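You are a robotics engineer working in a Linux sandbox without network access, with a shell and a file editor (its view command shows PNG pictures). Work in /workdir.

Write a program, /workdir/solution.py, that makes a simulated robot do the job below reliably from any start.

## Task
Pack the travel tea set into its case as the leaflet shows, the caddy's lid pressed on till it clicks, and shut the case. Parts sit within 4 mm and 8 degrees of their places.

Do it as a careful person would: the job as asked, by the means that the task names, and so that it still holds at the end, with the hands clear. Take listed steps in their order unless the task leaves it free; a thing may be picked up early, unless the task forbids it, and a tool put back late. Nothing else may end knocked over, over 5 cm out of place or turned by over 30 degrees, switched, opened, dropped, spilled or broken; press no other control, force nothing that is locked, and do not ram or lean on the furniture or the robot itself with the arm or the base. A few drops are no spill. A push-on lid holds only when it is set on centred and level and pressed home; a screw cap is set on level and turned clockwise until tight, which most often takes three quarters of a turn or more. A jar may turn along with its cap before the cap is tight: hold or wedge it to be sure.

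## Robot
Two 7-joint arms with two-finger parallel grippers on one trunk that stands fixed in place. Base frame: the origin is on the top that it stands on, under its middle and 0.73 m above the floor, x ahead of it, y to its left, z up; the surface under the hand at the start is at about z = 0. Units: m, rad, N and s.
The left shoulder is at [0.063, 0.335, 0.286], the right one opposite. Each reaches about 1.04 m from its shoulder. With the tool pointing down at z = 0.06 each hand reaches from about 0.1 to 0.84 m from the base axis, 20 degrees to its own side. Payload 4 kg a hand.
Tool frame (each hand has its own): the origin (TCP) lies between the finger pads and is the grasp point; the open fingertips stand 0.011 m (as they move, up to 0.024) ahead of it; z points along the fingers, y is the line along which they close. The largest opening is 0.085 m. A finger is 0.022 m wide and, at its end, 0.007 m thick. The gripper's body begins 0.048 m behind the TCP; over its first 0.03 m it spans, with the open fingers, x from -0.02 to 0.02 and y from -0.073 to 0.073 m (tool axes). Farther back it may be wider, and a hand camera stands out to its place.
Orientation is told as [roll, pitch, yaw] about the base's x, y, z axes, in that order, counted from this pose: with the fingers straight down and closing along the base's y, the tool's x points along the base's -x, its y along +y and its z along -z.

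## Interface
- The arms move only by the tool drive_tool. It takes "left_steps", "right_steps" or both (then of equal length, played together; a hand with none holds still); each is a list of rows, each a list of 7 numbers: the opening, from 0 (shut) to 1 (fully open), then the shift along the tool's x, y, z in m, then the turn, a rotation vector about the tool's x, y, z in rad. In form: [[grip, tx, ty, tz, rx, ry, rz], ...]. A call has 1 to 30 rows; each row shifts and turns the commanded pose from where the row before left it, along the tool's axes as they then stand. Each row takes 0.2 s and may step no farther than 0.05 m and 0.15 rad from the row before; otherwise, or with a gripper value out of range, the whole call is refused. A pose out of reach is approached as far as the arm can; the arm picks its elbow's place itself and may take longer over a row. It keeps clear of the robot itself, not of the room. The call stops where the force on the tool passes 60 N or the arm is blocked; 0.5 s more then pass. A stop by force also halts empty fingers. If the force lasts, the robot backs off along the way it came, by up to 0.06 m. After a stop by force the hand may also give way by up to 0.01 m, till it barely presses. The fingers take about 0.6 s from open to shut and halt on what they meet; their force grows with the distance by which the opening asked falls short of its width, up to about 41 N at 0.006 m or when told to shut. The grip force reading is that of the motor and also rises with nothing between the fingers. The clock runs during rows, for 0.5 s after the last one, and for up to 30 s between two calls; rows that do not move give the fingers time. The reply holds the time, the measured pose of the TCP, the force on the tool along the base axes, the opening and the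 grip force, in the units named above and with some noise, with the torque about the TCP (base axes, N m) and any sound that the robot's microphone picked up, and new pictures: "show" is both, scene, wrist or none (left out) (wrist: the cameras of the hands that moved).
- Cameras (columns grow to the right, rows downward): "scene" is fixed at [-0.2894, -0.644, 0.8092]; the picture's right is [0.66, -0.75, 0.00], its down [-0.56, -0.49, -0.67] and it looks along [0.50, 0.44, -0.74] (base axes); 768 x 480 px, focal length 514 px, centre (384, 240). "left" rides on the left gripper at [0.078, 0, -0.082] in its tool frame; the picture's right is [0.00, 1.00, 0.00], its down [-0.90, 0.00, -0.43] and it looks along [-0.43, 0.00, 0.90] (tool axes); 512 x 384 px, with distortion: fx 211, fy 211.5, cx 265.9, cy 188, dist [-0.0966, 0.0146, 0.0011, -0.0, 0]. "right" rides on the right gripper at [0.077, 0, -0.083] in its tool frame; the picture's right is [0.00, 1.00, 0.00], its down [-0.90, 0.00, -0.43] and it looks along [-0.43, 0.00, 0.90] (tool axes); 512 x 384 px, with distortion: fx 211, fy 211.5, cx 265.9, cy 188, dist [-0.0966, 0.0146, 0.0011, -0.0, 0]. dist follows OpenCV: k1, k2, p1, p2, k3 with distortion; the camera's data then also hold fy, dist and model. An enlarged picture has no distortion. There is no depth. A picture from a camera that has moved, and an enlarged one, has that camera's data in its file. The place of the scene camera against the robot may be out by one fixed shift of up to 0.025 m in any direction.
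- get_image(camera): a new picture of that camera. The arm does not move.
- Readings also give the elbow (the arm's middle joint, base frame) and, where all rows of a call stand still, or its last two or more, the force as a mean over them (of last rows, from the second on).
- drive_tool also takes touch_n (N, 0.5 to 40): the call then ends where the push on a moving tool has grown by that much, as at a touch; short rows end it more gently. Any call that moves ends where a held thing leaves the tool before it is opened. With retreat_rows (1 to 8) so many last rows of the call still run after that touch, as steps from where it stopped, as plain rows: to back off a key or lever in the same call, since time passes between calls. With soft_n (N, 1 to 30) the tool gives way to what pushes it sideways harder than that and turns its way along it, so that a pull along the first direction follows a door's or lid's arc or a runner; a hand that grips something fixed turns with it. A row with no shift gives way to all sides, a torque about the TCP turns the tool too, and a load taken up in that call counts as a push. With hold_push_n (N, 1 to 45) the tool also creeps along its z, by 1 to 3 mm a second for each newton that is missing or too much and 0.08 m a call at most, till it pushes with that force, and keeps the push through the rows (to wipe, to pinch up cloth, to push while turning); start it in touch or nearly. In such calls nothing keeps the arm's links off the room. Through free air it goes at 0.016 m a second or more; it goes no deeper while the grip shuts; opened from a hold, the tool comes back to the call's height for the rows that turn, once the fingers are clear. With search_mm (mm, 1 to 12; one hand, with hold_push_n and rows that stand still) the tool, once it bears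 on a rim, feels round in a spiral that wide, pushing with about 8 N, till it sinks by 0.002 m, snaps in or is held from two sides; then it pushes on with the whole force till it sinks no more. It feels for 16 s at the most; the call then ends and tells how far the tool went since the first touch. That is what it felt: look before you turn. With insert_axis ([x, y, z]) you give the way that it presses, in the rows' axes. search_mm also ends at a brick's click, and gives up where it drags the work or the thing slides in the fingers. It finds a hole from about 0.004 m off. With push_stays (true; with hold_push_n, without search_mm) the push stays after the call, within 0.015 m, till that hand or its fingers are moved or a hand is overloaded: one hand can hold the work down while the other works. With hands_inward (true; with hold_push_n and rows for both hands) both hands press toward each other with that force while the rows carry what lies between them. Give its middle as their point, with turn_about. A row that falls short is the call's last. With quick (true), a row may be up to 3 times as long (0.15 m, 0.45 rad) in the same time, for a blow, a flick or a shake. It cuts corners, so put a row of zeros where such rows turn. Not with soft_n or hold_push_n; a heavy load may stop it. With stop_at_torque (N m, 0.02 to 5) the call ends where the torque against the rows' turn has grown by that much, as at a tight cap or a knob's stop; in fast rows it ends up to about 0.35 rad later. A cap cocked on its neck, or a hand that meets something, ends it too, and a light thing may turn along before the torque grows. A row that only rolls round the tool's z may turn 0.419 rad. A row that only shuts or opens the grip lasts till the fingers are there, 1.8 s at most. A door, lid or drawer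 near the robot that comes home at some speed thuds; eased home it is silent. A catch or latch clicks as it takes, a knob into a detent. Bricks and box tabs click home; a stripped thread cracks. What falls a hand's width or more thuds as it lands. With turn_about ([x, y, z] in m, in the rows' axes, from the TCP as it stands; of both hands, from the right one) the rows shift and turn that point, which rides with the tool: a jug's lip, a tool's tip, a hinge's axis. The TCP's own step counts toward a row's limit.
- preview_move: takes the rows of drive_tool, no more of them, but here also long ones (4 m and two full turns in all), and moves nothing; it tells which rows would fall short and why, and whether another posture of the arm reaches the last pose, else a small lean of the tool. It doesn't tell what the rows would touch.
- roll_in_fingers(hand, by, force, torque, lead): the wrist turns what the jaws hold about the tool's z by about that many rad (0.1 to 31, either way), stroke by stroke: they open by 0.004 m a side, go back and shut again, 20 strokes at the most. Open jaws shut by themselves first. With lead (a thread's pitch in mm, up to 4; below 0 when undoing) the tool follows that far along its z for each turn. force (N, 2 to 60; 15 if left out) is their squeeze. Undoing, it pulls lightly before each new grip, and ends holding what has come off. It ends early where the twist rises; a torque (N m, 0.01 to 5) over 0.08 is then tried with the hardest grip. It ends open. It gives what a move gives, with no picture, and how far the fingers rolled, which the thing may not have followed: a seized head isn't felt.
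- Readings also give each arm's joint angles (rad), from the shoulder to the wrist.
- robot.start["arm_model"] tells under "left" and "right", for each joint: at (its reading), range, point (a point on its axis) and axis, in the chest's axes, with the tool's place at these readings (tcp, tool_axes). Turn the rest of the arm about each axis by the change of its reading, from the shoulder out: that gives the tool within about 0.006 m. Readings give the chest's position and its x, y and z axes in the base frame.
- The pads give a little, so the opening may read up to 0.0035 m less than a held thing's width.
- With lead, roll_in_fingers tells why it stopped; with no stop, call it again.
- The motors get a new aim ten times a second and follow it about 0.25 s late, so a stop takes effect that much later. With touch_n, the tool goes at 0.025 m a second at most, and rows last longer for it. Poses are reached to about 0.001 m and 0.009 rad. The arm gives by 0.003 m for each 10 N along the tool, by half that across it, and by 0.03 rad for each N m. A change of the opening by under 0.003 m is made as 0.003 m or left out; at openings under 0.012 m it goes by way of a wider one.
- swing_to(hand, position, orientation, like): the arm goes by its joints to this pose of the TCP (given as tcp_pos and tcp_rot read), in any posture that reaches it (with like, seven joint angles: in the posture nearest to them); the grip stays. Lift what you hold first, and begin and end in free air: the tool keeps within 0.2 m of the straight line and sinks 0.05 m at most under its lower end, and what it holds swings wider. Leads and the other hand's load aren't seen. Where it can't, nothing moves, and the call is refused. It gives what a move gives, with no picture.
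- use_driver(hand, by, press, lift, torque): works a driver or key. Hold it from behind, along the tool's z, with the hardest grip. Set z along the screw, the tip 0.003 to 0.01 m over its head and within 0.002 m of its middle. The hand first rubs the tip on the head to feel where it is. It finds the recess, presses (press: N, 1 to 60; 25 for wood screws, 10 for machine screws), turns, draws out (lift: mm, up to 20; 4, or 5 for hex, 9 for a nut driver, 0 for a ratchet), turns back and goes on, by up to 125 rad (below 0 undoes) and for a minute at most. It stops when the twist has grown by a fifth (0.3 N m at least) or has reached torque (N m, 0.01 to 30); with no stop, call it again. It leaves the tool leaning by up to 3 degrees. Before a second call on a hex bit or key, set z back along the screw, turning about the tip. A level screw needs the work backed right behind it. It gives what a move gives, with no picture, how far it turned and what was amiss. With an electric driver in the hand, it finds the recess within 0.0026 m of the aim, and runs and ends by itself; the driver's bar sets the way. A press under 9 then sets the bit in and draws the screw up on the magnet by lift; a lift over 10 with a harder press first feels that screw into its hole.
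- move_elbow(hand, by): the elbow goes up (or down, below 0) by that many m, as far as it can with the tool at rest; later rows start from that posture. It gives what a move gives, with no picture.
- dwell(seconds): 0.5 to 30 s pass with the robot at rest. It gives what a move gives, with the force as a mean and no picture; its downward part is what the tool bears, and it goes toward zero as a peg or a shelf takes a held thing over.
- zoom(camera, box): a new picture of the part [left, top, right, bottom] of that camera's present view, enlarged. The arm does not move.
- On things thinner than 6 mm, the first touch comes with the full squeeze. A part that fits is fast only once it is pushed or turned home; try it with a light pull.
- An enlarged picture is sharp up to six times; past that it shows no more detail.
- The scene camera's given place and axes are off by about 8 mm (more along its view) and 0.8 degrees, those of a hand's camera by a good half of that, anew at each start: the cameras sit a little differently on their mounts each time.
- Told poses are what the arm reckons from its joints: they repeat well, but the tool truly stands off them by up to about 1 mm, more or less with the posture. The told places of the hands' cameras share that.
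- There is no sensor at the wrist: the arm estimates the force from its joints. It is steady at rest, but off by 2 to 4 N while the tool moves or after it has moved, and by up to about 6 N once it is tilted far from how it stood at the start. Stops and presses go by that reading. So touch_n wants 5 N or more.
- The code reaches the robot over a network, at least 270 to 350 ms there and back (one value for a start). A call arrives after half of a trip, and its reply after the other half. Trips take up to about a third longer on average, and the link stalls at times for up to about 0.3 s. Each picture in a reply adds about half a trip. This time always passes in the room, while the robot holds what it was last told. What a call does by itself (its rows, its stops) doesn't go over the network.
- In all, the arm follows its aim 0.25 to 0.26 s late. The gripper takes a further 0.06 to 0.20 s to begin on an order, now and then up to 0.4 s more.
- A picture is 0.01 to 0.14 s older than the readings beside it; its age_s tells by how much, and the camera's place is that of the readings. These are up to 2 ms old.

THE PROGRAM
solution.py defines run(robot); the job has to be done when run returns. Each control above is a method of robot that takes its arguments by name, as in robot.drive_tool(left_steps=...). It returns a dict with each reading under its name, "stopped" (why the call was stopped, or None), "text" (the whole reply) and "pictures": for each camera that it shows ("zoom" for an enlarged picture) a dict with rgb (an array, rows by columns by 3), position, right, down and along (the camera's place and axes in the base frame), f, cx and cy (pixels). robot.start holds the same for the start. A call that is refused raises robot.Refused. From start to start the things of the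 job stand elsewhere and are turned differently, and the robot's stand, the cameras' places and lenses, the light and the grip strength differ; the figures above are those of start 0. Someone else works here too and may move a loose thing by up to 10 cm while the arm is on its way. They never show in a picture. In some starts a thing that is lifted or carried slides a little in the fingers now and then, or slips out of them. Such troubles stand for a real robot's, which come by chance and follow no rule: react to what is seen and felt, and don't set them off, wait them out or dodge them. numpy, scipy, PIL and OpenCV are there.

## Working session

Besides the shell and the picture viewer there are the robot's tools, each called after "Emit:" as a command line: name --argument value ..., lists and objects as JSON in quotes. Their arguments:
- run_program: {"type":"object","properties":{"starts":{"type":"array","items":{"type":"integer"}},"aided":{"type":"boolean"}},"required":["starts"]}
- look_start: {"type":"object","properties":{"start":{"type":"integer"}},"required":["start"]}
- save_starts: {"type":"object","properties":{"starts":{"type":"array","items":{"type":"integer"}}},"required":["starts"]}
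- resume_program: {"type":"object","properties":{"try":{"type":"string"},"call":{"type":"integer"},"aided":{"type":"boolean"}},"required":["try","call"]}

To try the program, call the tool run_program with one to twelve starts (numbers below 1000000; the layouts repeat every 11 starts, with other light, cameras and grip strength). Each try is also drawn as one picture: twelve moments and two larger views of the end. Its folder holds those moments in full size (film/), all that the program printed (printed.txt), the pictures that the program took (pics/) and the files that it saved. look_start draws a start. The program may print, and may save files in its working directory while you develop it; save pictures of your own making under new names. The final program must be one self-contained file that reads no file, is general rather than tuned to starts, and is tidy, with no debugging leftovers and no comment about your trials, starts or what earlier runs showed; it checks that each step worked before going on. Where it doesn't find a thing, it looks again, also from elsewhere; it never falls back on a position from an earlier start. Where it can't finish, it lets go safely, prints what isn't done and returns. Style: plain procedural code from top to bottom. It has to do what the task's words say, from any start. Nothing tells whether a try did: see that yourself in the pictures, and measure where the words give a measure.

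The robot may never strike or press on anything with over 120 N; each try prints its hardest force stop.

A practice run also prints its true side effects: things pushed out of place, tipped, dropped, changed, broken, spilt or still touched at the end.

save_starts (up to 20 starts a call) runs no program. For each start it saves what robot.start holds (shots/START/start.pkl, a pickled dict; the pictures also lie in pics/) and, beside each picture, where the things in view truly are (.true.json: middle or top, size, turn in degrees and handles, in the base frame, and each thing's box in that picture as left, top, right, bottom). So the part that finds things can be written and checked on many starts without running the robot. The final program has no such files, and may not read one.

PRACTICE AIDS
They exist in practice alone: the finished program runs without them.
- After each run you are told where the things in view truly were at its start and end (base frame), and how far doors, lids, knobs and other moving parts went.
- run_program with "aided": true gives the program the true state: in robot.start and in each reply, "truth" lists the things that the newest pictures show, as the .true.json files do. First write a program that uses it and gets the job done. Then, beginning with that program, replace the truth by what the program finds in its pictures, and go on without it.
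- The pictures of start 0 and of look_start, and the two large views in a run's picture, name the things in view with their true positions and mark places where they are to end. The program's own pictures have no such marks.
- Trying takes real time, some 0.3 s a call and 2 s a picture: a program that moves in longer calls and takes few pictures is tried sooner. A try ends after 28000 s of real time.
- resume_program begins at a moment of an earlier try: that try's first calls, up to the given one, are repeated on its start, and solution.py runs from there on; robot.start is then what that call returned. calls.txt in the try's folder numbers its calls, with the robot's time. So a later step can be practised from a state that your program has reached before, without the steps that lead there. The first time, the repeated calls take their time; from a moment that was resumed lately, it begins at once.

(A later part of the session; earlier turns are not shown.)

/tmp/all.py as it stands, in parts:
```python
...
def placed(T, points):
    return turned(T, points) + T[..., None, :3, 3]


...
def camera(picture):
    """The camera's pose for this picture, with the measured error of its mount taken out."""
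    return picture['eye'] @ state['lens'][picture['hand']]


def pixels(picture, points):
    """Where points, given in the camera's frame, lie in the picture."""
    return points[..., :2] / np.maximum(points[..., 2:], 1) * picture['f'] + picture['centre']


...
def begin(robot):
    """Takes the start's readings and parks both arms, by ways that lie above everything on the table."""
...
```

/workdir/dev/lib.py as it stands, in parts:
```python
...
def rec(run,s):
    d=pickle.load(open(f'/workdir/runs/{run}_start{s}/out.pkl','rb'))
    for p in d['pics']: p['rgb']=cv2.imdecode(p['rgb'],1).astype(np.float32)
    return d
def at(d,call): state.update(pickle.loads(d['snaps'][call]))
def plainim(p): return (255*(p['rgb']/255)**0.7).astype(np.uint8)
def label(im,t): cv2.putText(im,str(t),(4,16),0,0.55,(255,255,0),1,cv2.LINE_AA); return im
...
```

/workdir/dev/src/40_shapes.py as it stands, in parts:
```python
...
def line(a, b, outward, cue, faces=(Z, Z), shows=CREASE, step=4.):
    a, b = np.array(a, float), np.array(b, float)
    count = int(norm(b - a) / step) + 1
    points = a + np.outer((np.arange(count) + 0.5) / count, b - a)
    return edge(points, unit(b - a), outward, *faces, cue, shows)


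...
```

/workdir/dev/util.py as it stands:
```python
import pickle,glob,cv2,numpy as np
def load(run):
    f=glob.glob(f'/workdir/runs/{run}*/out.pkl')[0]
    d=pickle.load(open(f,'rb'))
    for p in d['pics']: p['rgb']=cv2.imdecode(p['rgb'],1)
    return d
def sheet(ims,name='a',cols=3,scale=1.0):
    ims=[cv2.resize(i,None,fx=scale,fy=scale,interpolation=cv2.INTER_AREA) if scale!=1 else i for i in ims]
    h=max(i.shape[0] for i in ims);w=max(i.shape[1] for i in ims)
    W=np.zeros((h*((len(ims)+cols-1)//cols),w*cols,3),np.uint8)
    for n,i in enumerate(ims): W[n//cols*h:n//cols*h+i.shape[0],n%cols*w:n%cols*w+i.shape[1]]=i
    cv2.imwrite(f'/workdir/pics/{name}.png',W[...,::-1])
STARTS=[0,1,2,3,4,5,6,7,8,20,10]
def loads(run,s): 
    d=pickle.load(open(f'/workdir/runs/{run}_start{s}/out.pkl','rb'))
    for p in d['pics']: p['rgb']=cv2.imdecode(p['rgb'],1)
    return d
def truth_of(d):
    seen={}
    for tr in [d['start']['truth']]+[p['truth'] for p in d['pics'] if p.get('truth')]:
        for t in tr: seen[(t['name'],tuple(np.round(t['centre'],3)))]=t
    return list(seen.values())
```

Emit:
run_program --starts '[11,12,13,15,16,17,18,19,31,21]' --aided true

```text
start 11: the program ran to its end; ended at 476 s after 260 calls; force stops 0; side effects: none; picture: runs/019_start11/film.png
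truly, at the start (base frame, m): travel tea case middle [0.215, -0.223, 0.015], turned -89.0 degrees; little clay pot middle [0.243, -0.021, 0.026], turned -72.0 degrees; clay pot lid middle [0.224, 0.098, 0.02], turned 51.0 degrees; glass tea pitcher middle [0.317, -0.427, 0.039], turned -33.0 degrees; small tea caddy middle [0.351, -0.539, 0.036], turned 72.0 degrees; small clay cup middle [0.126, 0.178, 0.024], turned 92.0 degrees; small clay cup middle [0.136, 0.087, 0.024], turned 168.0 degrees; small clay cup middle [0.157, -0.458, 0.024], turned -19.0 degrees; small clay cup middle [0.228, -0.43, 0.024], turned -90.0 degrees; caddy lid middle [0.231, -0.585, 0.016], turned -130.0 degrees; tea set leaflet middle [0.487, 0.171, 0.133], turned -90.0 degrees; travel tea case lid middle [0.351, -0.222, 0.093], turned to 108.0 degrees (shut 0.0, open 108.0); second tea set board middle [0.233, -0.5, 0.004], turned -90.0 degrees; first tea set board middle [0.233, 0.11, 0.004], turned -90.0 degrees
truly, at the end (base frame, m): travel tea case middle [0.215, -0.223, 0.015], turned -89.0 degrees; little clay pot middle [0.241, -0.152, 0.032], turned -89.0 degrees; clay pot lid middle [0.24, -0.151, 0.062], turned 66.0 degrees; glass tea pitcher middle [0.244, -0.249, 0.039], turned -89.0 degrees; small tea caddy middle [0.245, -0.317, 0.036], turned -167.0 degrees; small clay cup middle [0.126, 0.178, 0.024], turned 92.0 degrees; small clay cup middle [0.136, 0.087, 0.024], turned 168.0 degrees; small clay cup middle [0.157, -0.458, 0.024], turned -19.0 degrees; small clay cup middle [0.228, -0.43, 0.024], turned -90.0 degrees; bamboo tea scoop middle [0.104, -0.551, 0.013], turned 69.0 degrees; caddy lid middle [0.244, -0.316, 0.065], turned -115.0 degrees; second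 tea set board middle [0.233, -0.5, 0.004], turned -90.0 degrees
truly, parts that move: travel tea case lid turns from 0 (shut) to 108 (open) degrees: 108 at the start, 108 to 108 on the way, 108 at the end
HITCH #258 the caddy lid does not seem to sit in its place
HITCH #258 there is no way to take the caddy lid
HITCH #258 there is no way to take the caddy lid
HITCH #258 there is no way to take the caddy lid
HITCH #258 there is no way to take the caddy lid
HITCH #258 there is no way to take the caddy lid
HITCH #258 there is no way to take the caddy lid
HITCH #258 there is no way to take the caddy lid
HITCH #258 there is no way to take the caddy lid
done 5 False False t 475.5 calls 260 pics 85

start 12: the program ran to its end; ended at 764 s after 423 calls; force stops 0; side effects: none; picture: runs/019_start12/film.png
truly, at the start (base frame, m): travel tea case middle [0.236, -0.112, 0.015], turned 177.0 degrees; little clay pot middle [0.378, 0.175, 0.032], turned -54.0 degrees; infuser basket middle [0.388, 0.349, 0.024], turned 136.0 degrees; clay pot lid middle [0.285, 0.128, 0.012], turned -72.0 degrees; glass tea pitcher middle [0.363, -0.29, 0.039], turned -90.0 degrees; small tea caddy middle [0.181, -0.351, 0.036], turned 154.0 degrees; small clay cup middle [0.219, 0.354, 0.024], turned -155.0 degrees; small clay cup middle [0.177, 0.114, 0.016], turned -15.0 degrees; small clay cup middle [0.195, -0.28, 0.024], turned -90.0 degrees; small clay cup middle [0.278, -0.28, 0.024], turned -90.0 degrees; bamboo tea scoop middle [0.231, -0.442, 0.016], turned -9.0 degrees; caddy lid middle [0.364, -0.419, 0.016], turned -89.0 degrees; tea set leaflet middle [0.557, 0.262, 0.133], turned -87.0 degrees; travel tea case lid middle [0.23, -0.248,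 0.093], turned to 108.0 degrees (shut 0.0, open 108.0); first tea set board middle [0.283, 0.26, 0.004], turned -90.0 degrees; second tea set board middle [0.283, -0.35, 0.004], turned -90.0 degrees
truly, at the end (base frame, m): travel tea case middle [0.237, -0.111, 0.015], turned 177.0 degrees; little clay pot middle [0.306, -0.141, 0.032], turned 178.0 degrees; infuser basket middle [0.307, -0.141, 0.041], turned 74.0 degrees; clay pot lid middle [0.307, -0.141, 0.062], turned -59.0 degrees; glass tea pitcher middle [0.209, -0.138, 0.039], turned 178.0 degrees; small clay cup middle [0.253, -0.069, 0.024], turned -37.0 degrees; small clay cup middle [0.329, -0.074, 0.024], turned -47.0 degrees
truly, parts that move: travel tea case lid turns from 0 (shut) to 108 (open) degrees: 108 at the start, -0 to 108 on the way, -0 at the end
HITCH #374 the scoop does not seem to sit in its place
done 11 True True t 763.8 calls 423 pics 116

start 13: the program ran to its end; ended at 275 s after 126 calls; force stops 0; side effects: none; picture: runs/019_start13/film.png
truly, at the start (base frame, m): travel tea case middle [0.309, -0.123, 0.015], turned -163.0 degrees; little clay pot middle [0.381, 0.195, 0.032], turned -18.0 degrees; infuser basket middle [0.407, 0.301, 0.024], turned -147.0 degrees; clay pot lid middle [0.276, 0.191, 0.02], turned -59.0 degrees; glass tea pitcher middle [0.413, -0.34, 0.039], turned -90.0 degrees; small tea caddy middle [0.4, -0.418, 0.036], turned 175.0 degrees; small clay cup middle [0.291, 0.305, 0.024], turned -124.0 degrees; small clay cup middle [0.233, 0.087, 0.02], turned -19.0 degrees; small clay cup middle [0.245, -0.33, 0.024], turned -90.0 degrees; bamboo tea scoop middle [0.201, -0.425, 0.013], turned -110.0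 degrees; caddy lid middle [0.327, -0.492, 0.016], turned 51.0 degrees; travel tea case lid middle [0.349, -0.253, 0.093], turned to 108.0 degrees (shut 0.0, open 108.0); tea set leaflet middle [0.613, 0.278, 0.133], turned -87.0 degrees; first tea set board middle [0.337, 0.211, 0.004], turned -88.0 degrees; second tea set board middle [0.333, -0.4, 0.004], turned -90.0 degrees
truly, at the end (base frame, m): travel tea case middle [0.309, -0.123, 0.015], turned -163.0 degrees; little clay pot middle [0.384, -0.127, 0.032], turned -163.0 degrees; infuser basket middle [0.498, 0.148, 0.019], turned -97.0 degrees; clay pot lid middle [0.276, 0.191, 0.02], turned -59.0 degrees; glass tea pitcher middle [0.413, -0.34, 0.039], turned -90.0 degrees; small tea caddy middle [0.4, -0.418, 0.036], turned 175.0 degrees; small clay cup middle [0.291, 0.305, 0.024], turned -124.0 degrees; small clay cup middle [0.233, 0.087, 0.02], turned -19.0 degrees; small clay cup middle [0.245, -0.33, 0.024], turned -90.0 degrees; small clay cup middle [0.334, -0.306, 0.024], turned 15.0 degrees; bamboo tea scoop middle [0.201, -0.425, 0.013], turned -110.0 degrees; caddy lid middle [0.327, -0.492, 0.016], turned 51.0 degrees
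truly, parts that move: travel tea case lid turns from 0 (shut) to 108 (open) degrees: 108 at the start, 108 to 108 on the way, 108 at the end
HITCH #111 a part slipped out of the fingers
HITCH #123 there is no way to take the infuser
HITCH #123 there is no way to take the infuser
HITCH #123 there is no way to take the infuser
HITCH #123 there is no way to take the infuser
HITCH #123 there is no way to take the infuser
HITCH #123 there is no way to take the infuser
HITCH #123 there is no way to take the infuser
HITCH #123 there is no way to take the infuser
done 1 False False t 274.6 calls 126 pics 56

start 15: the program ran to its end; ended at 718 s after 404 calls; force stops 0; side effects: none; picture: runs/019_start15/film.png
truly, at the start (base frame, m): travel tea case middle [0.291, -0.235, 0.015], turned -87.0 degrees; little clay pot middle [0.423, 0.125, 0.032], turned -104.0 degrees; infuser basket middle [0.46, 0.217, 0.024], turned -3.0 degrees; clay pot lid middle [0.248, 0.014, 0.02], turned -148.0 degrees; glass tea pitcher middle [0.428, -0.417, 0.039], turned 162.0 degrees; small tea caddy middle [0.397, -0.619, 0.033], turned 103.0 degrees; small clay cup middle [0.246, 0.142, 0.024], turned 144.0 degrees; small clay cup middle [0.341, -0.036, 0.016], turned -83.0 degrees; small clay cup middle [0.245, -0.43, 0.024], turned -90.0 degrees; small clay cup middle [0.314, -0.449, 0.024], turned 176.0 degrees; bamboo tea scoop middle [0.214, -0.596, 0.016], turned -71.0 degrees; caddy lid middle [0.289, -0.574, 0.016], turned 92.0 degrees; travel tea case lid middle [0.426, -0.228, 0.093], turned to 108.0 degrees (shut 0.0, open 108.0); tea set leaflet middle [0.605, 0.176, 0.133], turned -87.0 degrees; second tea set board middle [0.333, -0.5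, 0.004], turned -90.0 degrees; first tea set board middle [0.352, 0.114, 0.004], turned -88.0 degrees
truly, at the end (base frame, m): travel tea case middle [0.287, -0.235, 0.015], turned -87.0 degrees; little clay pot middle [0.309, -0.163, 0.032], turned -87.0 degrees; infuser basket middle [0.308, -0.162, 0.041], turned -86.0 degrees; small clay cup middle [0.244, -0.224, 0.024], turned -108.0 degrees; small clay cup middle [0.239, -0.147, 0.034], turned -117.0 degrees; second tea set board middle [0.333, -0.5, 0.004], turned -90.0 degrees
truly, parts that move: travel tea case lid turns from 0 (shut) to 108 (open) degrees: 108 at the start, -0 to 108 on the way, -0 at the end
done 11 True True t 717.4 calls 404 pics 105

start 16: the program ran to its end; ended at 537 s after 263 calls; force stops 0; side effects: pressed on side window frame with the arm or base; picture: runs/019_start16/film.png
truly, at the start (base frame, m): travel tea case middle [0.253, -0.17, 0.015], turned -179.0 degrees; little clay pot middle [0.214, 0.024, 0.032], turned -71.0 degrees; infuser basket middle [0.332, 0.197, 0.024], turned 136.0 degrees; clay pot lid middle [0.316, -0.037, 0.012], turned -36.0 degrees; glass tea pitcher middle [0.313, -0.44, 0.039], turned -90.0 degrees; small tea caddy middle [0.365, -0.53, 0.033], turned 167.0 degrees; small clay cup middle [0.158, 0.157, 0.024], turned 93.0 degrees; small clay cup middle [0.111, -0.017, 0.016], turned 124.0 degrees; small clay cup middle [0.228, -0.43, 0.024], turned -90.0 degrees; bamboo tea scoop middle [0.213, -0.518, 0.016], turned 15.0 degrees; caddy lid middle [0.286, -0.604, 0.016], turned 34.0 degrees; tea set leaflet middle [0.491, 0.097, 0.133], turned -92.0 degrees; travel tea case lid middle [0.256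, -0.305, 0.093], turned to 108.0 degrees (shut 0.0, open 108.0); first tea set board middle [0.233, 0.11, 0.004], turned -90.0 degrees; second tea set board middle [0.233, -0.5, 0.004], turned -90.0 degrees
truly, at the end (base frame, m): travel tea case middle [0.253, -0.17, 0.015], turned -179.0 degrees; little clay pot middle [0.323, -0.194, 0.032], turned -177.0 degrees; infuser basket middle [0.324, -0.194, 0.041], turned 106.0 degrees; clay pot lid middle [0.324, -0.194, 0.062], turned -65.0 degrees; glass tea pitcher middle [0.227, -0.198, 0.039], turned -179.0 degrees; small tea caddy middle [0.365, -0.53, 0.033], turned 167.0 degrees; small clay cup middle [0.158, 0.157, 0.024], turned 93.0 degrees; small clay cup middle [0.111, -0.017, 0.016], turned 124.0 degrees; small clay cup middle [0.145, -0.43, 0.024], turned -90.0 degrees; small clay cup middle [0.228, -0.43, 0.024], turned -90.0 degrees; bamboo tea scoop middle [0.213, -0.518, 0.016], turned 15.0 degrees; caddy lid middle [0.286, -0.604, 0.016], turned 34.0 degrees; second tea set board middle [0.233, -0.5, 0.004], turned -90.0 degrees; travel tea case lid middle [0.256, -0.305, 0.093], turned to 108.0 degrees (shut 0.0, open 108.0)
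truly, parts that move: travel tea case lid turns from 0 (shut) to 108 (open) degrees: 108 at the start, 108 to 108 on the way, 108 at the end
HITCH #225 the arm met something on its way
HITCH #233 the arm met something on its way
HITCH #242 the arm met something on its way
HITCH #244 the arm fell short of its aim
HITCH #249 the arm met something on its way
HITCH #254 the arm met something on its way
HITCH #260 the arm met something on its way
HITCH #262 the arm fell short of its aim
done 4 False False t 537.2 calls 263 pics 95

start 17: the program ran to its end; ended at 284 s after 145 calls; force stops 0; side effects: set basket is still touched; picture: runs/019_start17/film.png
truly, at the start (base frame, m): travel tea case middle [0.277, -0.19, 0.015], turned 172.0 degrees; little clay pot middle [0.271, 0.181, 0.032], turned 91.0 degrees; infuser basket middle [0.415, 0.262, 0.02], turned 175.0 degrees; clay pot lid middle [0.281, 0.011, 0.012], turned 114.0 degrees; glass tea pitcher middle [0.363, -0.39, 0.039], turned -90.0 degrees; small tea caddy middle [0.281, -0.465, 0.036], turned 94.0 degrees; small clay cup middle [0.333, 0.277, 0.021], turned -85.0 degrees; small clay cup middle [0.198, 0.086, 0.024], turned 4.0 degrees; small clay cup middle [0.278, -0.38, 0.024], turned -90.0 degrees; bamboo tea scoop middle [0.174, -0.46, 0.016], turned -163.0 degrees; caddy lid middle [0.278, -0.536, 0.016], turned 59.0 degrees; tea set leaflet middle [0.545, 0.182, 0.133], turned -90.0 degrees; travel tea case lid middle [0.259, -0.324, 0.093], turned to 108.0 degrees (shut 0.0, open 108.0); second tea set board middle [0.283, -0.45, 0.004], turned -90.0 degrees; first tea set board middle [0.283, 0.16, 0.004], turned -90.0 degrees
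truly, at the end (base frame, m): travel tea case middle [0.277, -0.19, 0.015], turned 172.0 degrees; infuser basket middle [0.267, 0.653, 0.346], turned 23.0 degrees; glass tea pitcher middle [0.363, -0.39, 0.039], turned -90.0 degrees; small tea caddy middle [0.281, -0.465, 0.036], turned 94.0 degrees; small clay cup middle [0.333, 0.277, 0.021], turned -85.0 degrees; small clay cup middle [0.199, -0.359, 0.024], turned -107.0 degrees; small clay cup middle [0.278, -0.38, 0.024], turned -90.0 degrees; bamboo tea scoop middle [0.174, -0.46, 0.016], turned -163.0 degrees; caddy lid middle [0.278, -0.536, 0.016], turned 59.0 degrees; second tea set board middle [0.283, -0.45, 0.004], turned -90.0 degrees; travel tea case lid middle [0.259, -0.324, 0.093], turned to 108.0 degrees (shut 0.0, open 108.0)
truly, parts that move: travel tea case lid turns from 0 (shut) to 108 (open) degrees: 108 at the start, 108 to 108 on the way, 108 at the end
HITCH #116 the arm fell short of its aim
HITCH #119 the arm fell short of its aim
HITCH #122 the arm fell short of its aim
HITCH #125 the arm fell short of its aim
HITCH #128 the arm fell short of its aim
HITCH #131 the arm fell short of its aim
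HITCH #134 the arm fell short of its aim
HITCH #137 the arm fell short of its aim
HITCH #140 the arm fell short of its aim
done 1 False False t 283.7 calls 145 pics 50

start 18: the program ran to its end; ended at 713 s after 402 calls; force stops 0; side effects: none; picture: runs/019_start18/film.png
truly, at the start (base frame, m): travel tea case middle [0.32, -0.122, 0.015], turned -168.0 degrees; little clay pot middle [0.409, 0.14, 0.032], turned 90.0 degrees; infuser basket middle [0.449, 0.31, 0.024], turned -171.0 degrees; clay pot lid middle [0.328, 0.22, 0.02], turned -90.0 degrees; glass tea pitcher middle [0.418, -0.358, 0.039], turned -23.0 degrees; small tea caddy middle [0.343, -0.422, 0.036], turned 79.0 degrees; small clay cup middle [0.372, 0.324, 0.021], turned 28.0 degrees; small clay cup middle [0.235, 0.199, 0.024], turned -164.0 degrees; small clay cup middle [0.245, -0.33, 0.024], turned -90.0 degrees; small clay cup middle [0.33, -0.349, 0.024], turned -100.0 degrees; bamboo tea scoop middle [0.271, -0.496, 0.016], turned 88.0 degrees; caddy lid middle [0.34, -0.503, 0.016], turned 66.0 degrees; travel tea case lid middle [0.349, -0.255, 0.093], turned to 108.0 degrees (shut 0.0, open 108.0); tea set leaflet middle [0.616, 0.193, 0.133], turned -87.0 degrees; first tea set board middle [0.333, 0.21, 0.004], turned -90.0 degrees; second tea set board middle [0.333, -0.4, 0.004], turned -90.0 degrees
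truly, at the end (base frame, m): travel tea case middle [0.322, -0.122, 0.015], turned -168.0 degrees; little clay pot middle [0.397, -0.132, 0.032], turned -168.0 degrees; infuser basket middle [0.399, -0.132, 0.041], turned 98.0 degrees; clay pot lid middle [0.398, -0.133, 0.062], turned -77.0 degrees; small clay cup middle [0.327, -0.077, 0.024], turned -136.0 degrees; small clay cup middle [0.401, -0.061, 0.024], turned 164.0 degrees
truly, parts that move: travel tea case lid turns from 0 (shut) to 108 (open) degrees: 108 at the start, -0 to 108 on the way, -0 at the end
done 11 True True t 712.6 calls 402 pics 115

start 19: the program ran to its end; ended at 1107 s after 572 calls; force stops 0; side effects: none; picture: runs/019_start19/film.png
truly, at the start (base frame, m): travel tea case middle [0.471, -0.329, 0.015], turned 110.0 degrees; little clay pot middle [0.308, -0.028, 0.024], turned 161.0 degrees; infuser basket middle [0.244, 0.2, 0.024], turned -90.0 degrees; clay pot lid middle [0.148, 0.124, 0.02], turned -16.0 degrees; glass tea pitcher middle [0.324, -0.519, 0.039], turned -146.0 degrees; small tea caddy middle [0.318, -0.737, 0.028], turned 84.0 degrees; small clay cup middle [0.113, 0.224, 0.016], turned 129.0 degrees; small clay cup middle [0.182, 0.004, 0.024], turned -21.0 degrees; small clay cup middle [0.155, -0.472, 0.024], turned -94.0 degrees; small clay cup middle [0.26, -0.5, 0.024], turned -178.0 degrees; bamboo tea scoop middle [0.116, -0.678, 0.008], turned 148.0 degrees; caddy lid middle [0.222, -0.624, 0.016], turned -139.0 degrees; tea set leaflet middle [0.5, 0.171, 0.133], turned -89.0 degrees; second tea set board middle [0.245, -0.569, 0.004], turned -96.0 degrees; first tea set board middle [0.234, 0.108, 0.004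], turned -82.0 degrees; travel tea case lid middle [0.343, -0.376, 0.093], turned to 108.0 degrees (shut 0.0, open 108.0)
truly, at the end (base frame, m): travel tea case middle [0.445, -0.334, 0.015], turned 107.0 degrees; little clay pot middle [0.44, -0.411, 0.032], turned 106.0 degrees; infuser basket middle [0.441, -0.413, 0.041], turned -125.0 degrees; clay pot lid middle [0.44, -0.413, 0.062], turned -70.0 degrees; glass tea pitcher middle [0.41, -0.318, 0.039], turned 106.0 degrees; small tea caddy middle [0.391, -0.252, 0.036], turned 153.0 degrees; small clay cup middle [0.489, -0.336, 0.024], turned 9.0 degrees; small clay cup middle [0.511, -0.409, 0.024], turned -95.0 degrees; small clay cup middle [0.489, -0.337, 0.034], turned -109.0 degrees; small clay cup middle [0.511, -0.41, 0.034], turned -103.0 degrees; bamboo tea scoop middle [0.465, -0.252, 0.028], turned -73.0 degrees; caddy lid middle [0.391, -0.252, 0.06], turned -79.0 degrees; second tea set board middle [0.246, -0.569, 0.004], turned -96.0 degrees; travel tea case lid middle [0.315, -0.374, 0.093], turned to 108.0 degrees (shut 0.0, open 108.0)
truly, parts that move: travel tea case lid turns from 0 (shut) to 108 (open) degrees: 108 at the start, 23.8 to 108 on the way, 108 at the end
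HITCH #96 the pot is not where it was
HITCH #376 the case is not where it was
HITCH #419 the scoop does not seem to sit in its place
HITCH #430 the scoop does not seem to sit in its place
HITCH #472 the lid could not be led down by its tab
HITCH #492 the lid could not be led down by its tab
HITCH #495 the case is not where it was
HITCH #519 the lid could not be led down by its tab
HITCH #541 the lid could not be led down by its tab
HITCH #544 the case is not where it was
HITCH #570 the lid could not be led down by its tab
done 11 True False t 1107.0 calls 572 pics 183

start 31: the program crashed; ended at 1 s after 1 calls; force stops 0; side effects: none; picture: runs/019_start31/film.png
truly, at the start (base frame, m): travel tea case middle [0.282, -0.137, 0.015], turned -92.0 degrees; little clay pot middle [0.409, 0.235, 0.032], turned 174.0 degrees; infuser basket middle [0.461, 0.329, 0.021], turned -70.0 degrees; clay pot lid middle [0.217, 0.067, 0.012], turned -53.0 degrees; glass tea pitcher middle [0.422, -0.341, 0.039], turned -86.0 degrees; small tea caddy middle [0.433, -0.491, 0.036], turned 169.0 degrees; small clay cup middle [0.271, 0.328, 0.021], turned -76.0 degrees; small clay cup middle [0.249, 0.225, 0.024], turned 141.0 degrees; small clay cup middle [0.254, -0.343, 0.024], turned -86.0 degrees; small clay cup middle [0.349, -0.357, 0.024], turned 146.0 degrees; bamboo tea scoop middle [0.266, -0.49, 0.016], turned -93.0 degrees; caddy lid middle [0.354, -0.468, 0.016], turned -64.0 degrees; travel tea case lid middle [0.418, -0.142, 0.093], turned to 108.0 degrees (shut 0.0, open 108.0); second tea set board middle [0.346, -0.407, 0.004], turned -86.0 degrees; tea set leaflet middle [0.625, 0.256, 0.133], turned -92.0 degrees; first tea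 set board middle [0.337, 0.214, 0.004], turned -89.0 degrees
truly, at the end (base frame, m): travel tea case middle [0.282, -0.137, 0.015], turned -92.0 degrees; little clay pot middle [0.409, 0.235, 0.032], turned 174.0 degrees; infuser basket middle [0.461, 0.329, 0.021], turned -70.0 degrees; clay pot lid middle [0.217, 0.067, 0.012], turned -53.0 degrees; glass tea pitcher middle [0.422, -0.341, 0.039], turned -86.0 degrees; small tea caddy middle [0.433, -0.491, 0.036], turned 169.0 degrees; small clay cup middle [0.271, 0.328, 0.021], turned -76.0 degrees; small clay cup middle [0.249, 0.225, 0.024], turned 141.0 degrees; small clay cup middle [0.254, -0.343, 0.024], turned -86.0 degrees; small clay cup middle [0.349, -0.357, 0.024], turned 146.0 degrees; bamboo tea scoop middle [0.266, -0.49, 0.016], turned -93.0 degrees; caddy lid middle [0.354, -0.468, 0.016], turned -64.0 degrees; tea set leaflet middle [0.625, 0.256, 0.133], turned -92.0 degrees; travel tea case lid middle [0.418, -0.142, 0.093], turned to 108.0 degrees (shut 0.0, open 108.0); first tea set board middle [0.337, 0.214, 0.004], turned -89.0 degrees; second tea set board middle [0.346, -0.407, 0.004], turned -86.0 degrees
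truly, parts that move: travel tea case lid turns from 0 (shut) to 108 (open) degrees: 108 at the start, 108 to 108 on the way, 108 at the end
done 0 False False t 1.3 calls 1 pics 0
Traceback (most recent call last):
  File "solution.py", line 1890, in run
    try: _run(robot)
         ~~~~^^^^^^^
  File "solution.py", line 1822, in run
    begin(robot)
    ~~~~~^^^^^^^
  File "solution.py", line 1178, in begin
    park()
    ~~~~^^
  File "solution.py", line 1125, in park
    raise RuntimeError('there is no free way to the rest pose')
RuntimeError: there is no free way to the rest pose

start 21: the program ran to its end; ended at 687 s after 402 calls; force stops 0; side effects: none; picture: runs/019_start21/film.png
truly, at the start (base frame, m): travel tea case middle [0.282, -0.237, 0.015], turned -82.0 degrees; little clay pot middle [0.277, -0.032, 0.024], turned 96.0 degrees; infuser basket middle [0.436, 0.156, 0.024], turned -134.0 degrees; clay pot lid middle [0.416, 0.004, 0.02], turned 124.0 degrees; glass tea pitcher middle [0.413, -0.44, 0.039], turned -90.0 degrees; small tea caddy middle [0.31, -0.595, 0.036], turned -123.0 degrees; small clay cup middle [0.267, 0.145, 0.024], turned -16.0 degrees; small clay cup middle [0.241, 0.068, 0.024], turned 96.0 degrees; small clay cup middle [0.232, -0.466, 0.024], turned 173.0 degrees; small clay cup middle [0.328, -0.43, 0.024], turned -90.0 degrees; bamboo tea scoop middle [0.205, -0.583, 0.014], turned 53.0 degrees; caddy lid middle [0.431, -0.573, 0.016], turned 172.0 degrees; travel tea case lid middle [0.416, -0.219, 0.093], turned to 108.0 degrees (shut 0.0, open 108.0); first tea set board middle [0.341, 0.107, 0.004], turned -92.0 degrees; second tea set board middle [0.333, -0.5, 0.004],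 turned -90.0 degrees; tea set leaflet middle [0.61, 0.13, 0.133], turned -90.0 degrees
truly, at the end (base frame, m): travel tea case middle [0.277, -0.236, 0.015], turned -82.0 degrees; little clay pot middle [0.293, -0.161, 0.032], turned -82.0 degrees; infuser basket middle [0.294, -0.16, 0.041], turned -172.0 degrees; clay pot lid middle [0.293, -0.16, 0.062], turned 147.0 degrees; glass tea pitcher middle [0.309, -0.257, 0.039], turned -83.0 degrees; small clay cup middle [0.222, -0.152, 0.024], turned -50.0 degrees; small clay cup middle [0.222, -0.152, 0.034], turned 76.0 degrees; small clay cup middle [0.234, -0.228, 0.034], turned -47.0 degrees; caddy lid middle [0.319, -0.324, 0.06], turned -42.0 degrees; second tea set board middle [0.333, -0.5, 0.004], turned -90.0 degrees
truly, parts that move: travel tea case lid turns from 0 (shut) to 108 (open) degrees: 108 at the start, -0 to 108 on the way, -0 at the end
HITCH #352 the scoop does not seem to sit in its place
done 11 True True t 686.8 calls 402 pics 117
```

```bash
cd /workdir
ls -l --time-style=full-iso runs/019_start*/log.txt | awk '{print $7,$9}'; for s in 16 17; do echo == $s; grep -v "measure\|again\|bias\|case case\|load \|found?\|SEATED" runs/019_start$s/log.txt | tail -n 24| cut -c1-150; done; grep -A14 "^#22[45] " runs/019_start16/texts.txt | cut -c1-330
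```

```text
15:02:03.214312282 runs/019_start11/log.txt
15:08:07.850329714 runs/019_start12/log.txt
14:58:10.242301145 runs/019_start13/log.txt
15:07:42.726328513 runs/019_start15/log.txt
15:03:30.850316472 runs/019_start16/log.txt
14:58:28.406302013 runs/019_start17/log.txt
15:07:51.170328917 runs/019_start18/log.txt
15:20:06.350364063 runs/019_start19/log.txt
15:06:48.266325910 runs/019_start21/log.txt
14:52:33.157069093 runs/019_start31/log.txt
== 16
OFF 2.5557849392829595 0.00570212388381247 [ 0.32 -0.18 -0.16  1.95 -0.03  1.45  0.03]
   locate case #231 pic [86] [ 252.2 -170.5   -0.1] [   0.3   -0.6 -178.8] score 0.89 shown 1.00
FETCH caddy right 2.3 44
HITCH #233 the arm met something on its way
OFF 3.9087500095975596 0.016489569120388074 [-0.3   0.81  0.31  1.07 -0.01  1.99  0.07]
OFF 3.8964717034875007 0.005044137328416897 [ 0.29 -0.03  0.04  1.9  -0.1   1.4  -0.69]
   locate case #240 pic [88] [ 252.  -170.6    0.4] [  -0.1   -0.6 -178.9] score 0.89 shown 1.00
FETCH caddy right 2.3 44
HITCH #242 the arm met something on its way
OFF 13.453007088047817 0.01025505311677392 [-0.34  0.78  0.13  1.13  0.01  1.94 -0.1 ]
HITCH #244 the arm fell short of its aim
   locate case #248 pic [90] [ 251.5 -170.     1.3] [  -0.6   -0.  -178.8] score 0.91 shown 0.95
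FETCH caddy right 2.3 44
HITCH #249 the arm met something on its way
   locate case #253 pic [92] [ 251.4 -170.3    0.8] [  -0.6    0.  -178.8] score 0.91 shown 0.96
FETCH caddy right 2.4 44
HITCH #254 the arm met something on its way
OFF 3.38472403832968 0.006957327074086994 [-0.43  0.82  0.11  1.03 -0.01  2.   -0.13]
   locate case #259 pic [94] [ 251.3 -170.2    1.1] [  -0.5    0.1 -178.8] score 0.91 shown 0.97
FETCH caddy right 2.4 44
HITCH #260 the arm met something on its way
OFF 15.9151430943211 0.009159738465599273 [-0.46  0.79  0.04  1.09  0.04  1.99 -0.15]
HITCH #262 the arm fell short of its aim
done 4 False False t 537.2 calls 263 pics 95
== 17
VIEW right [ 421. -368.  410.] [ 280. -360.   30.] 108 ['pitcher', 'caddy', 'caddy lid', 'cup', 'scoop']
FETCH pot right 3.3 8
LOWER #96 pot drop 0.0 left 0.8 False [-0.4  0.2  0.8] [0.2 1.7 1.6]
FETCH infuser left 7.2 16
OFF 116.63361192593197 0.221476062139792 [ 3.06 -1.21  1.64  1.74  1.16  1.54  1.41]
HITCH #116 the arm fell short of its aim
OFF 300.59884906061853 0.5518329546271462 [ 3.06 -1.18  1.66  1.74  1.14  1.52  1.43]
HITCH #119 the arm fell short of its aim
OFF 298.92881107819784 0.5494157764855458 [ 3.06 -1.23  1.61  1.74  1.18  1.56  1.4 ]
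HITCH #122 the arm fell short of its aim
OFF 298.94437053531846 0.549199443991521 [ 3.06 -1.21  1.63  1.74  1.16  1.54  1.42]
HITCH #125 the arm fell short of its aim
OFF 298.89153150424715 0.5486976411983 [ 3.06 -1.19  1.65  1.73  1.15  1.52  1.43]
HITCH #128 the arm fell short of its aim
OFF 297.63229705409714 0.5490055671776662 [ 3.06 -1.18  1.67  1.74  1.14  1.5   1.44]
HITCH #131 the arm fell short of its aim
OFF 297.1280807886466 0.5490055671776661 [ 3.06 -1.2   1.65  1.73  1.16  1.52  1.43]
HITCH #134 the arm fell short of its aim
OFF 296.56502172332245 0.5507382789276031 [ 3.06 -1.18  1.67  1.73  1.15  1.5   1.43]
HITCH #137 the arm fell short of its aim
OFF 295.96510456838587 0.5503324421759963 [ 3.06 -1.19  1.66  1.73  1.16  1.51  1.42]
HITCH #140 the arm fell short of its aim
OFF 2.662138181482682 0.006553810867704833 [ 1.59 -0.18  2.54  1.47  0.1   1.53 -0.04]
done 1 False False t 283.7 calls 145 pics 50
#224 drive_tool {"right_steps": 21}
time_s: 421.2
right_tcp_pos: [0.4632, -0.2839, 0.119]
right_tcp_rot: [0.112, -0.317, -2.075]
right_wrist_force: [-0.1, 1.1, 2.0]
right_moment: [-0.15, 0.05, 0.18]
right_opening: 0.0588
right_finger_force: 0.0
right_joint angles: [0.251, 0.579, -0.122, 1.806, 0.436, 0.979, 0.442]
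right_elbow: [0.284, -0.2781, 0.6379]
right joints allow a turn about the tool's z of: [5.061, -3.316]
#225 drive_tool {"right_steps": 16}
time_s: 424.6
right_tcp_pos: [0.4469, -0.4559, 0.1095]
right_tcp_rot: [0.192, -0.601, 3.021]
right_wrist_force: [-2.2, 1.2, 1.4]
right_moment: [-0.2, -0.35, 0.42]
right_opening: 0.0588
right_finger_force: 0.2
right_joint angles: [-0.068, 0.88, 0.164, 1.363, 0.117, 1.487, 0.106]
right_elbow: [0.3841, -0.358, 0.553]
right joints allow a turn about the tool's z of: [4.189, -3.665]
the right wrist leant on something, up to 34 N
stops so far: 1
stopped in row 13 (right hand): the arm was blocked (hand on something outside); the commanded pose is now the measured one
#226 drive_tool {"right_steps": 4}
```

View /workdir/runs/019_start16/film.png

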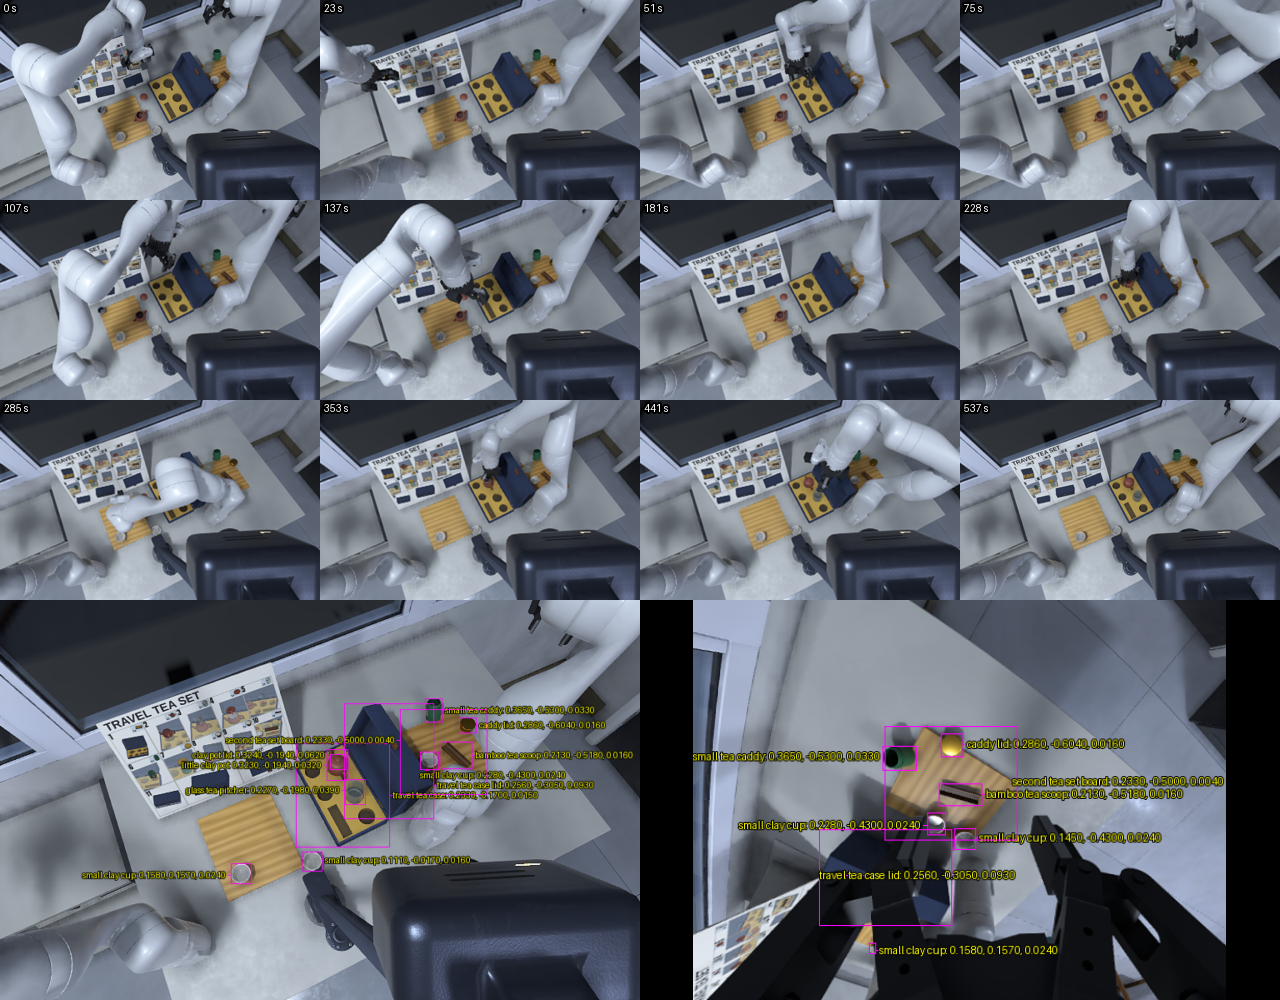

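```bash
cd /workdir; grep -v "measure\|again\|bias\|case case\|load \|found?\|PRESS\|LOWER\|FETCH" runs/019_start19/log.txt | tail -n 75| grep -v "SEATED [^s]" | head -n 32 | cut -c1-150; grep -A13 "^#46[5-7] " runs/019_start19/texts.txt | grep -v "elbow\|moment\|finger_f\|allow\|time_s" | cut -c1-250
cd dev; cat > t2.py <<'P'
from lib import *
ims=[]
for s in (16,19,12,13,17,21):
    d=rec('019',s);at(d,60)
    for i in (2,):
        p=d['pics'][i];im=cv2.resize(plainim(p),None,fx=1.2,fy=1.2,interpolation=cv2.INTER_CUBIC)
        for x in range(600,901,50):
            U=pixels(p,placed(inv(camera(p)),np.array([(x,-500,0),(x,-200,0.)])))*1.2
            cv2.line(im,tuple(U[0].astype(int)),tuple(U[1].astype(int)),(255,0,0),1,cv2.LINE_AA);cv2.putText(im,str(x),tuple(U[0].astype(int)),0,.4,(255,0,0))
        ims.append(label(im,s))
sheet(ims,'a',3)
P
python t2.py
```

```text
HITCH #376 the case is not where it was
   locate case #380 pic [115] [ 469.2 -331.6    1.3] [ -0.1   0.6 109.2] score 0.77 shown 0.86
OFF 2.862638781824377 0.00335792395878092 [-0.84  0.61 -0.04  1.71  0.01  1.03  0.04]
SEATED scoop [1.1 0.5 5.3] [ 0.1 -2.9 -0.3]
HITCH #419 the scoop does not seem to sit in its place
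SEATED scoop [2.  0.6 2.6] [-0.2 -5.1 -0.2]
SEATED scoop [1.8 0.8 4.9] [ 1.2 -4.8 -0.3]
HITCH #430 the scoop does not seem to sit in its place
SEATED scoop [1.5 0.5 4.4] [-0.3 -3.4 -0.3]
SEATED scoop [1.1 0.8 1.1] [ 1.  -1.9 -0.2]
SEATED scoop [0.5 0.8 2.4] [ 1.1 -2.6 -0.1]
SWING right 18.3 3.0000000000000004
   lid lid #462 pic [144] [-0.1 -0.5  1.7] [ 0.3 -0.1 -0. ] score 0.67 shown 0.95
SWUNG False [ 0.5  1.2 -4.1] 0.032 []
HITCH #472 the lid could not be led down by its tab
SEATED scoop [0.3 0.8 2.3] [ 0.9 -3.  -0.1]
SWING right 18.3 3.0000000000000004
   lid lid #482 pic [152] [ 0.8 -0.5  1.6] [ 0.  -0.2 -0.1] score 0.66 shown 0.96
SWUNG False [-1.4 -0.1  9.4] 0.032 []
HITCH #492 the lid could not be led down by its tab
OFF 5.501981831192487 0.007773315009170089 [-0.08  0.27 -0.19  1.96  0.14  0.87 -0.01]
HITCH #495 the case is not where it was
   locate case #499 pic [155] [ 459.2 -329.1    1.4] [  0.1   0.4 108.6] score 0.66 shown 1.00
SEATED scoop [0.8 0.7 3.1] [ 1.2 -3.  -0.1]
SWING right 18.2 3.0000000000000004
   lid lid #509 pic [163] [-2.9 -0.1  0.1] [-0.4 -0.2 -0.1] score 0.62 shown 0.97
SWUNG False [ 0.5  0.5 -0.8] 0.032 []
HITCH #519 the lid could not be led down by its tab
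SEATED scoop [-0.   1.2  1.8] [ 1.6 -2.4  0. ]
SWING right 18.2 3.0000000000000004
   lid lid #529 pic [171] [-6.1  0.1 -0.3] [-0.2 -0.1 -0. ] score 0.63 shown 0.97
SWUNG False [ 2.8  1.3 -4.4] 0.032 []
#465 drive_tool {"right_steps": 1}
right_tcp_pos: [0.3373, -0.3775, 0.2056]
right_tcp_rot: [0.002, 0.349, -2.807]
right_wrist_force: [-0.9, 0.3, 1.0]
right_mean force: [-0.57, 0.68, -0.69]
right_opening: 0.032
right_joint angles: [-0.358, -0.099, 0.072, 2.393, -0.4, 0.627, 1.065]
#466 drive_tool {"right_steps": 30, "touch_n": 25}
right_tcp_pos: [0.4525, -0.3371, 0.2071]
right_tcp_rot: [0.002, -0.096, -2.806]
right_wrist_force: [0.1, -0.6, -1.7]
right_opening: 0.032
right_joint angles: [-0.075, 0.374, -0.11, 1.745, 0.079, 1.119, 0.269]
#467 drive_tool {"right_steps": 30, "touch_n": 25}
right_tcp_pos: [0.5219, -0.3121, 0.1585]
right_tcp_rot: [0.001, -0.355, -2.807]
right_wrist_force: [-2.3, 2.2, -3.4]
right_opening: 0.032
right_joint angles: [0.052, 0.752, -0.077, 1.299, 0.131, 1.44, 0.178]
the right forearm leant on something, up to 58 N
hardest press of base, trunk or arm so far: 55 N
stops so far: 1
```

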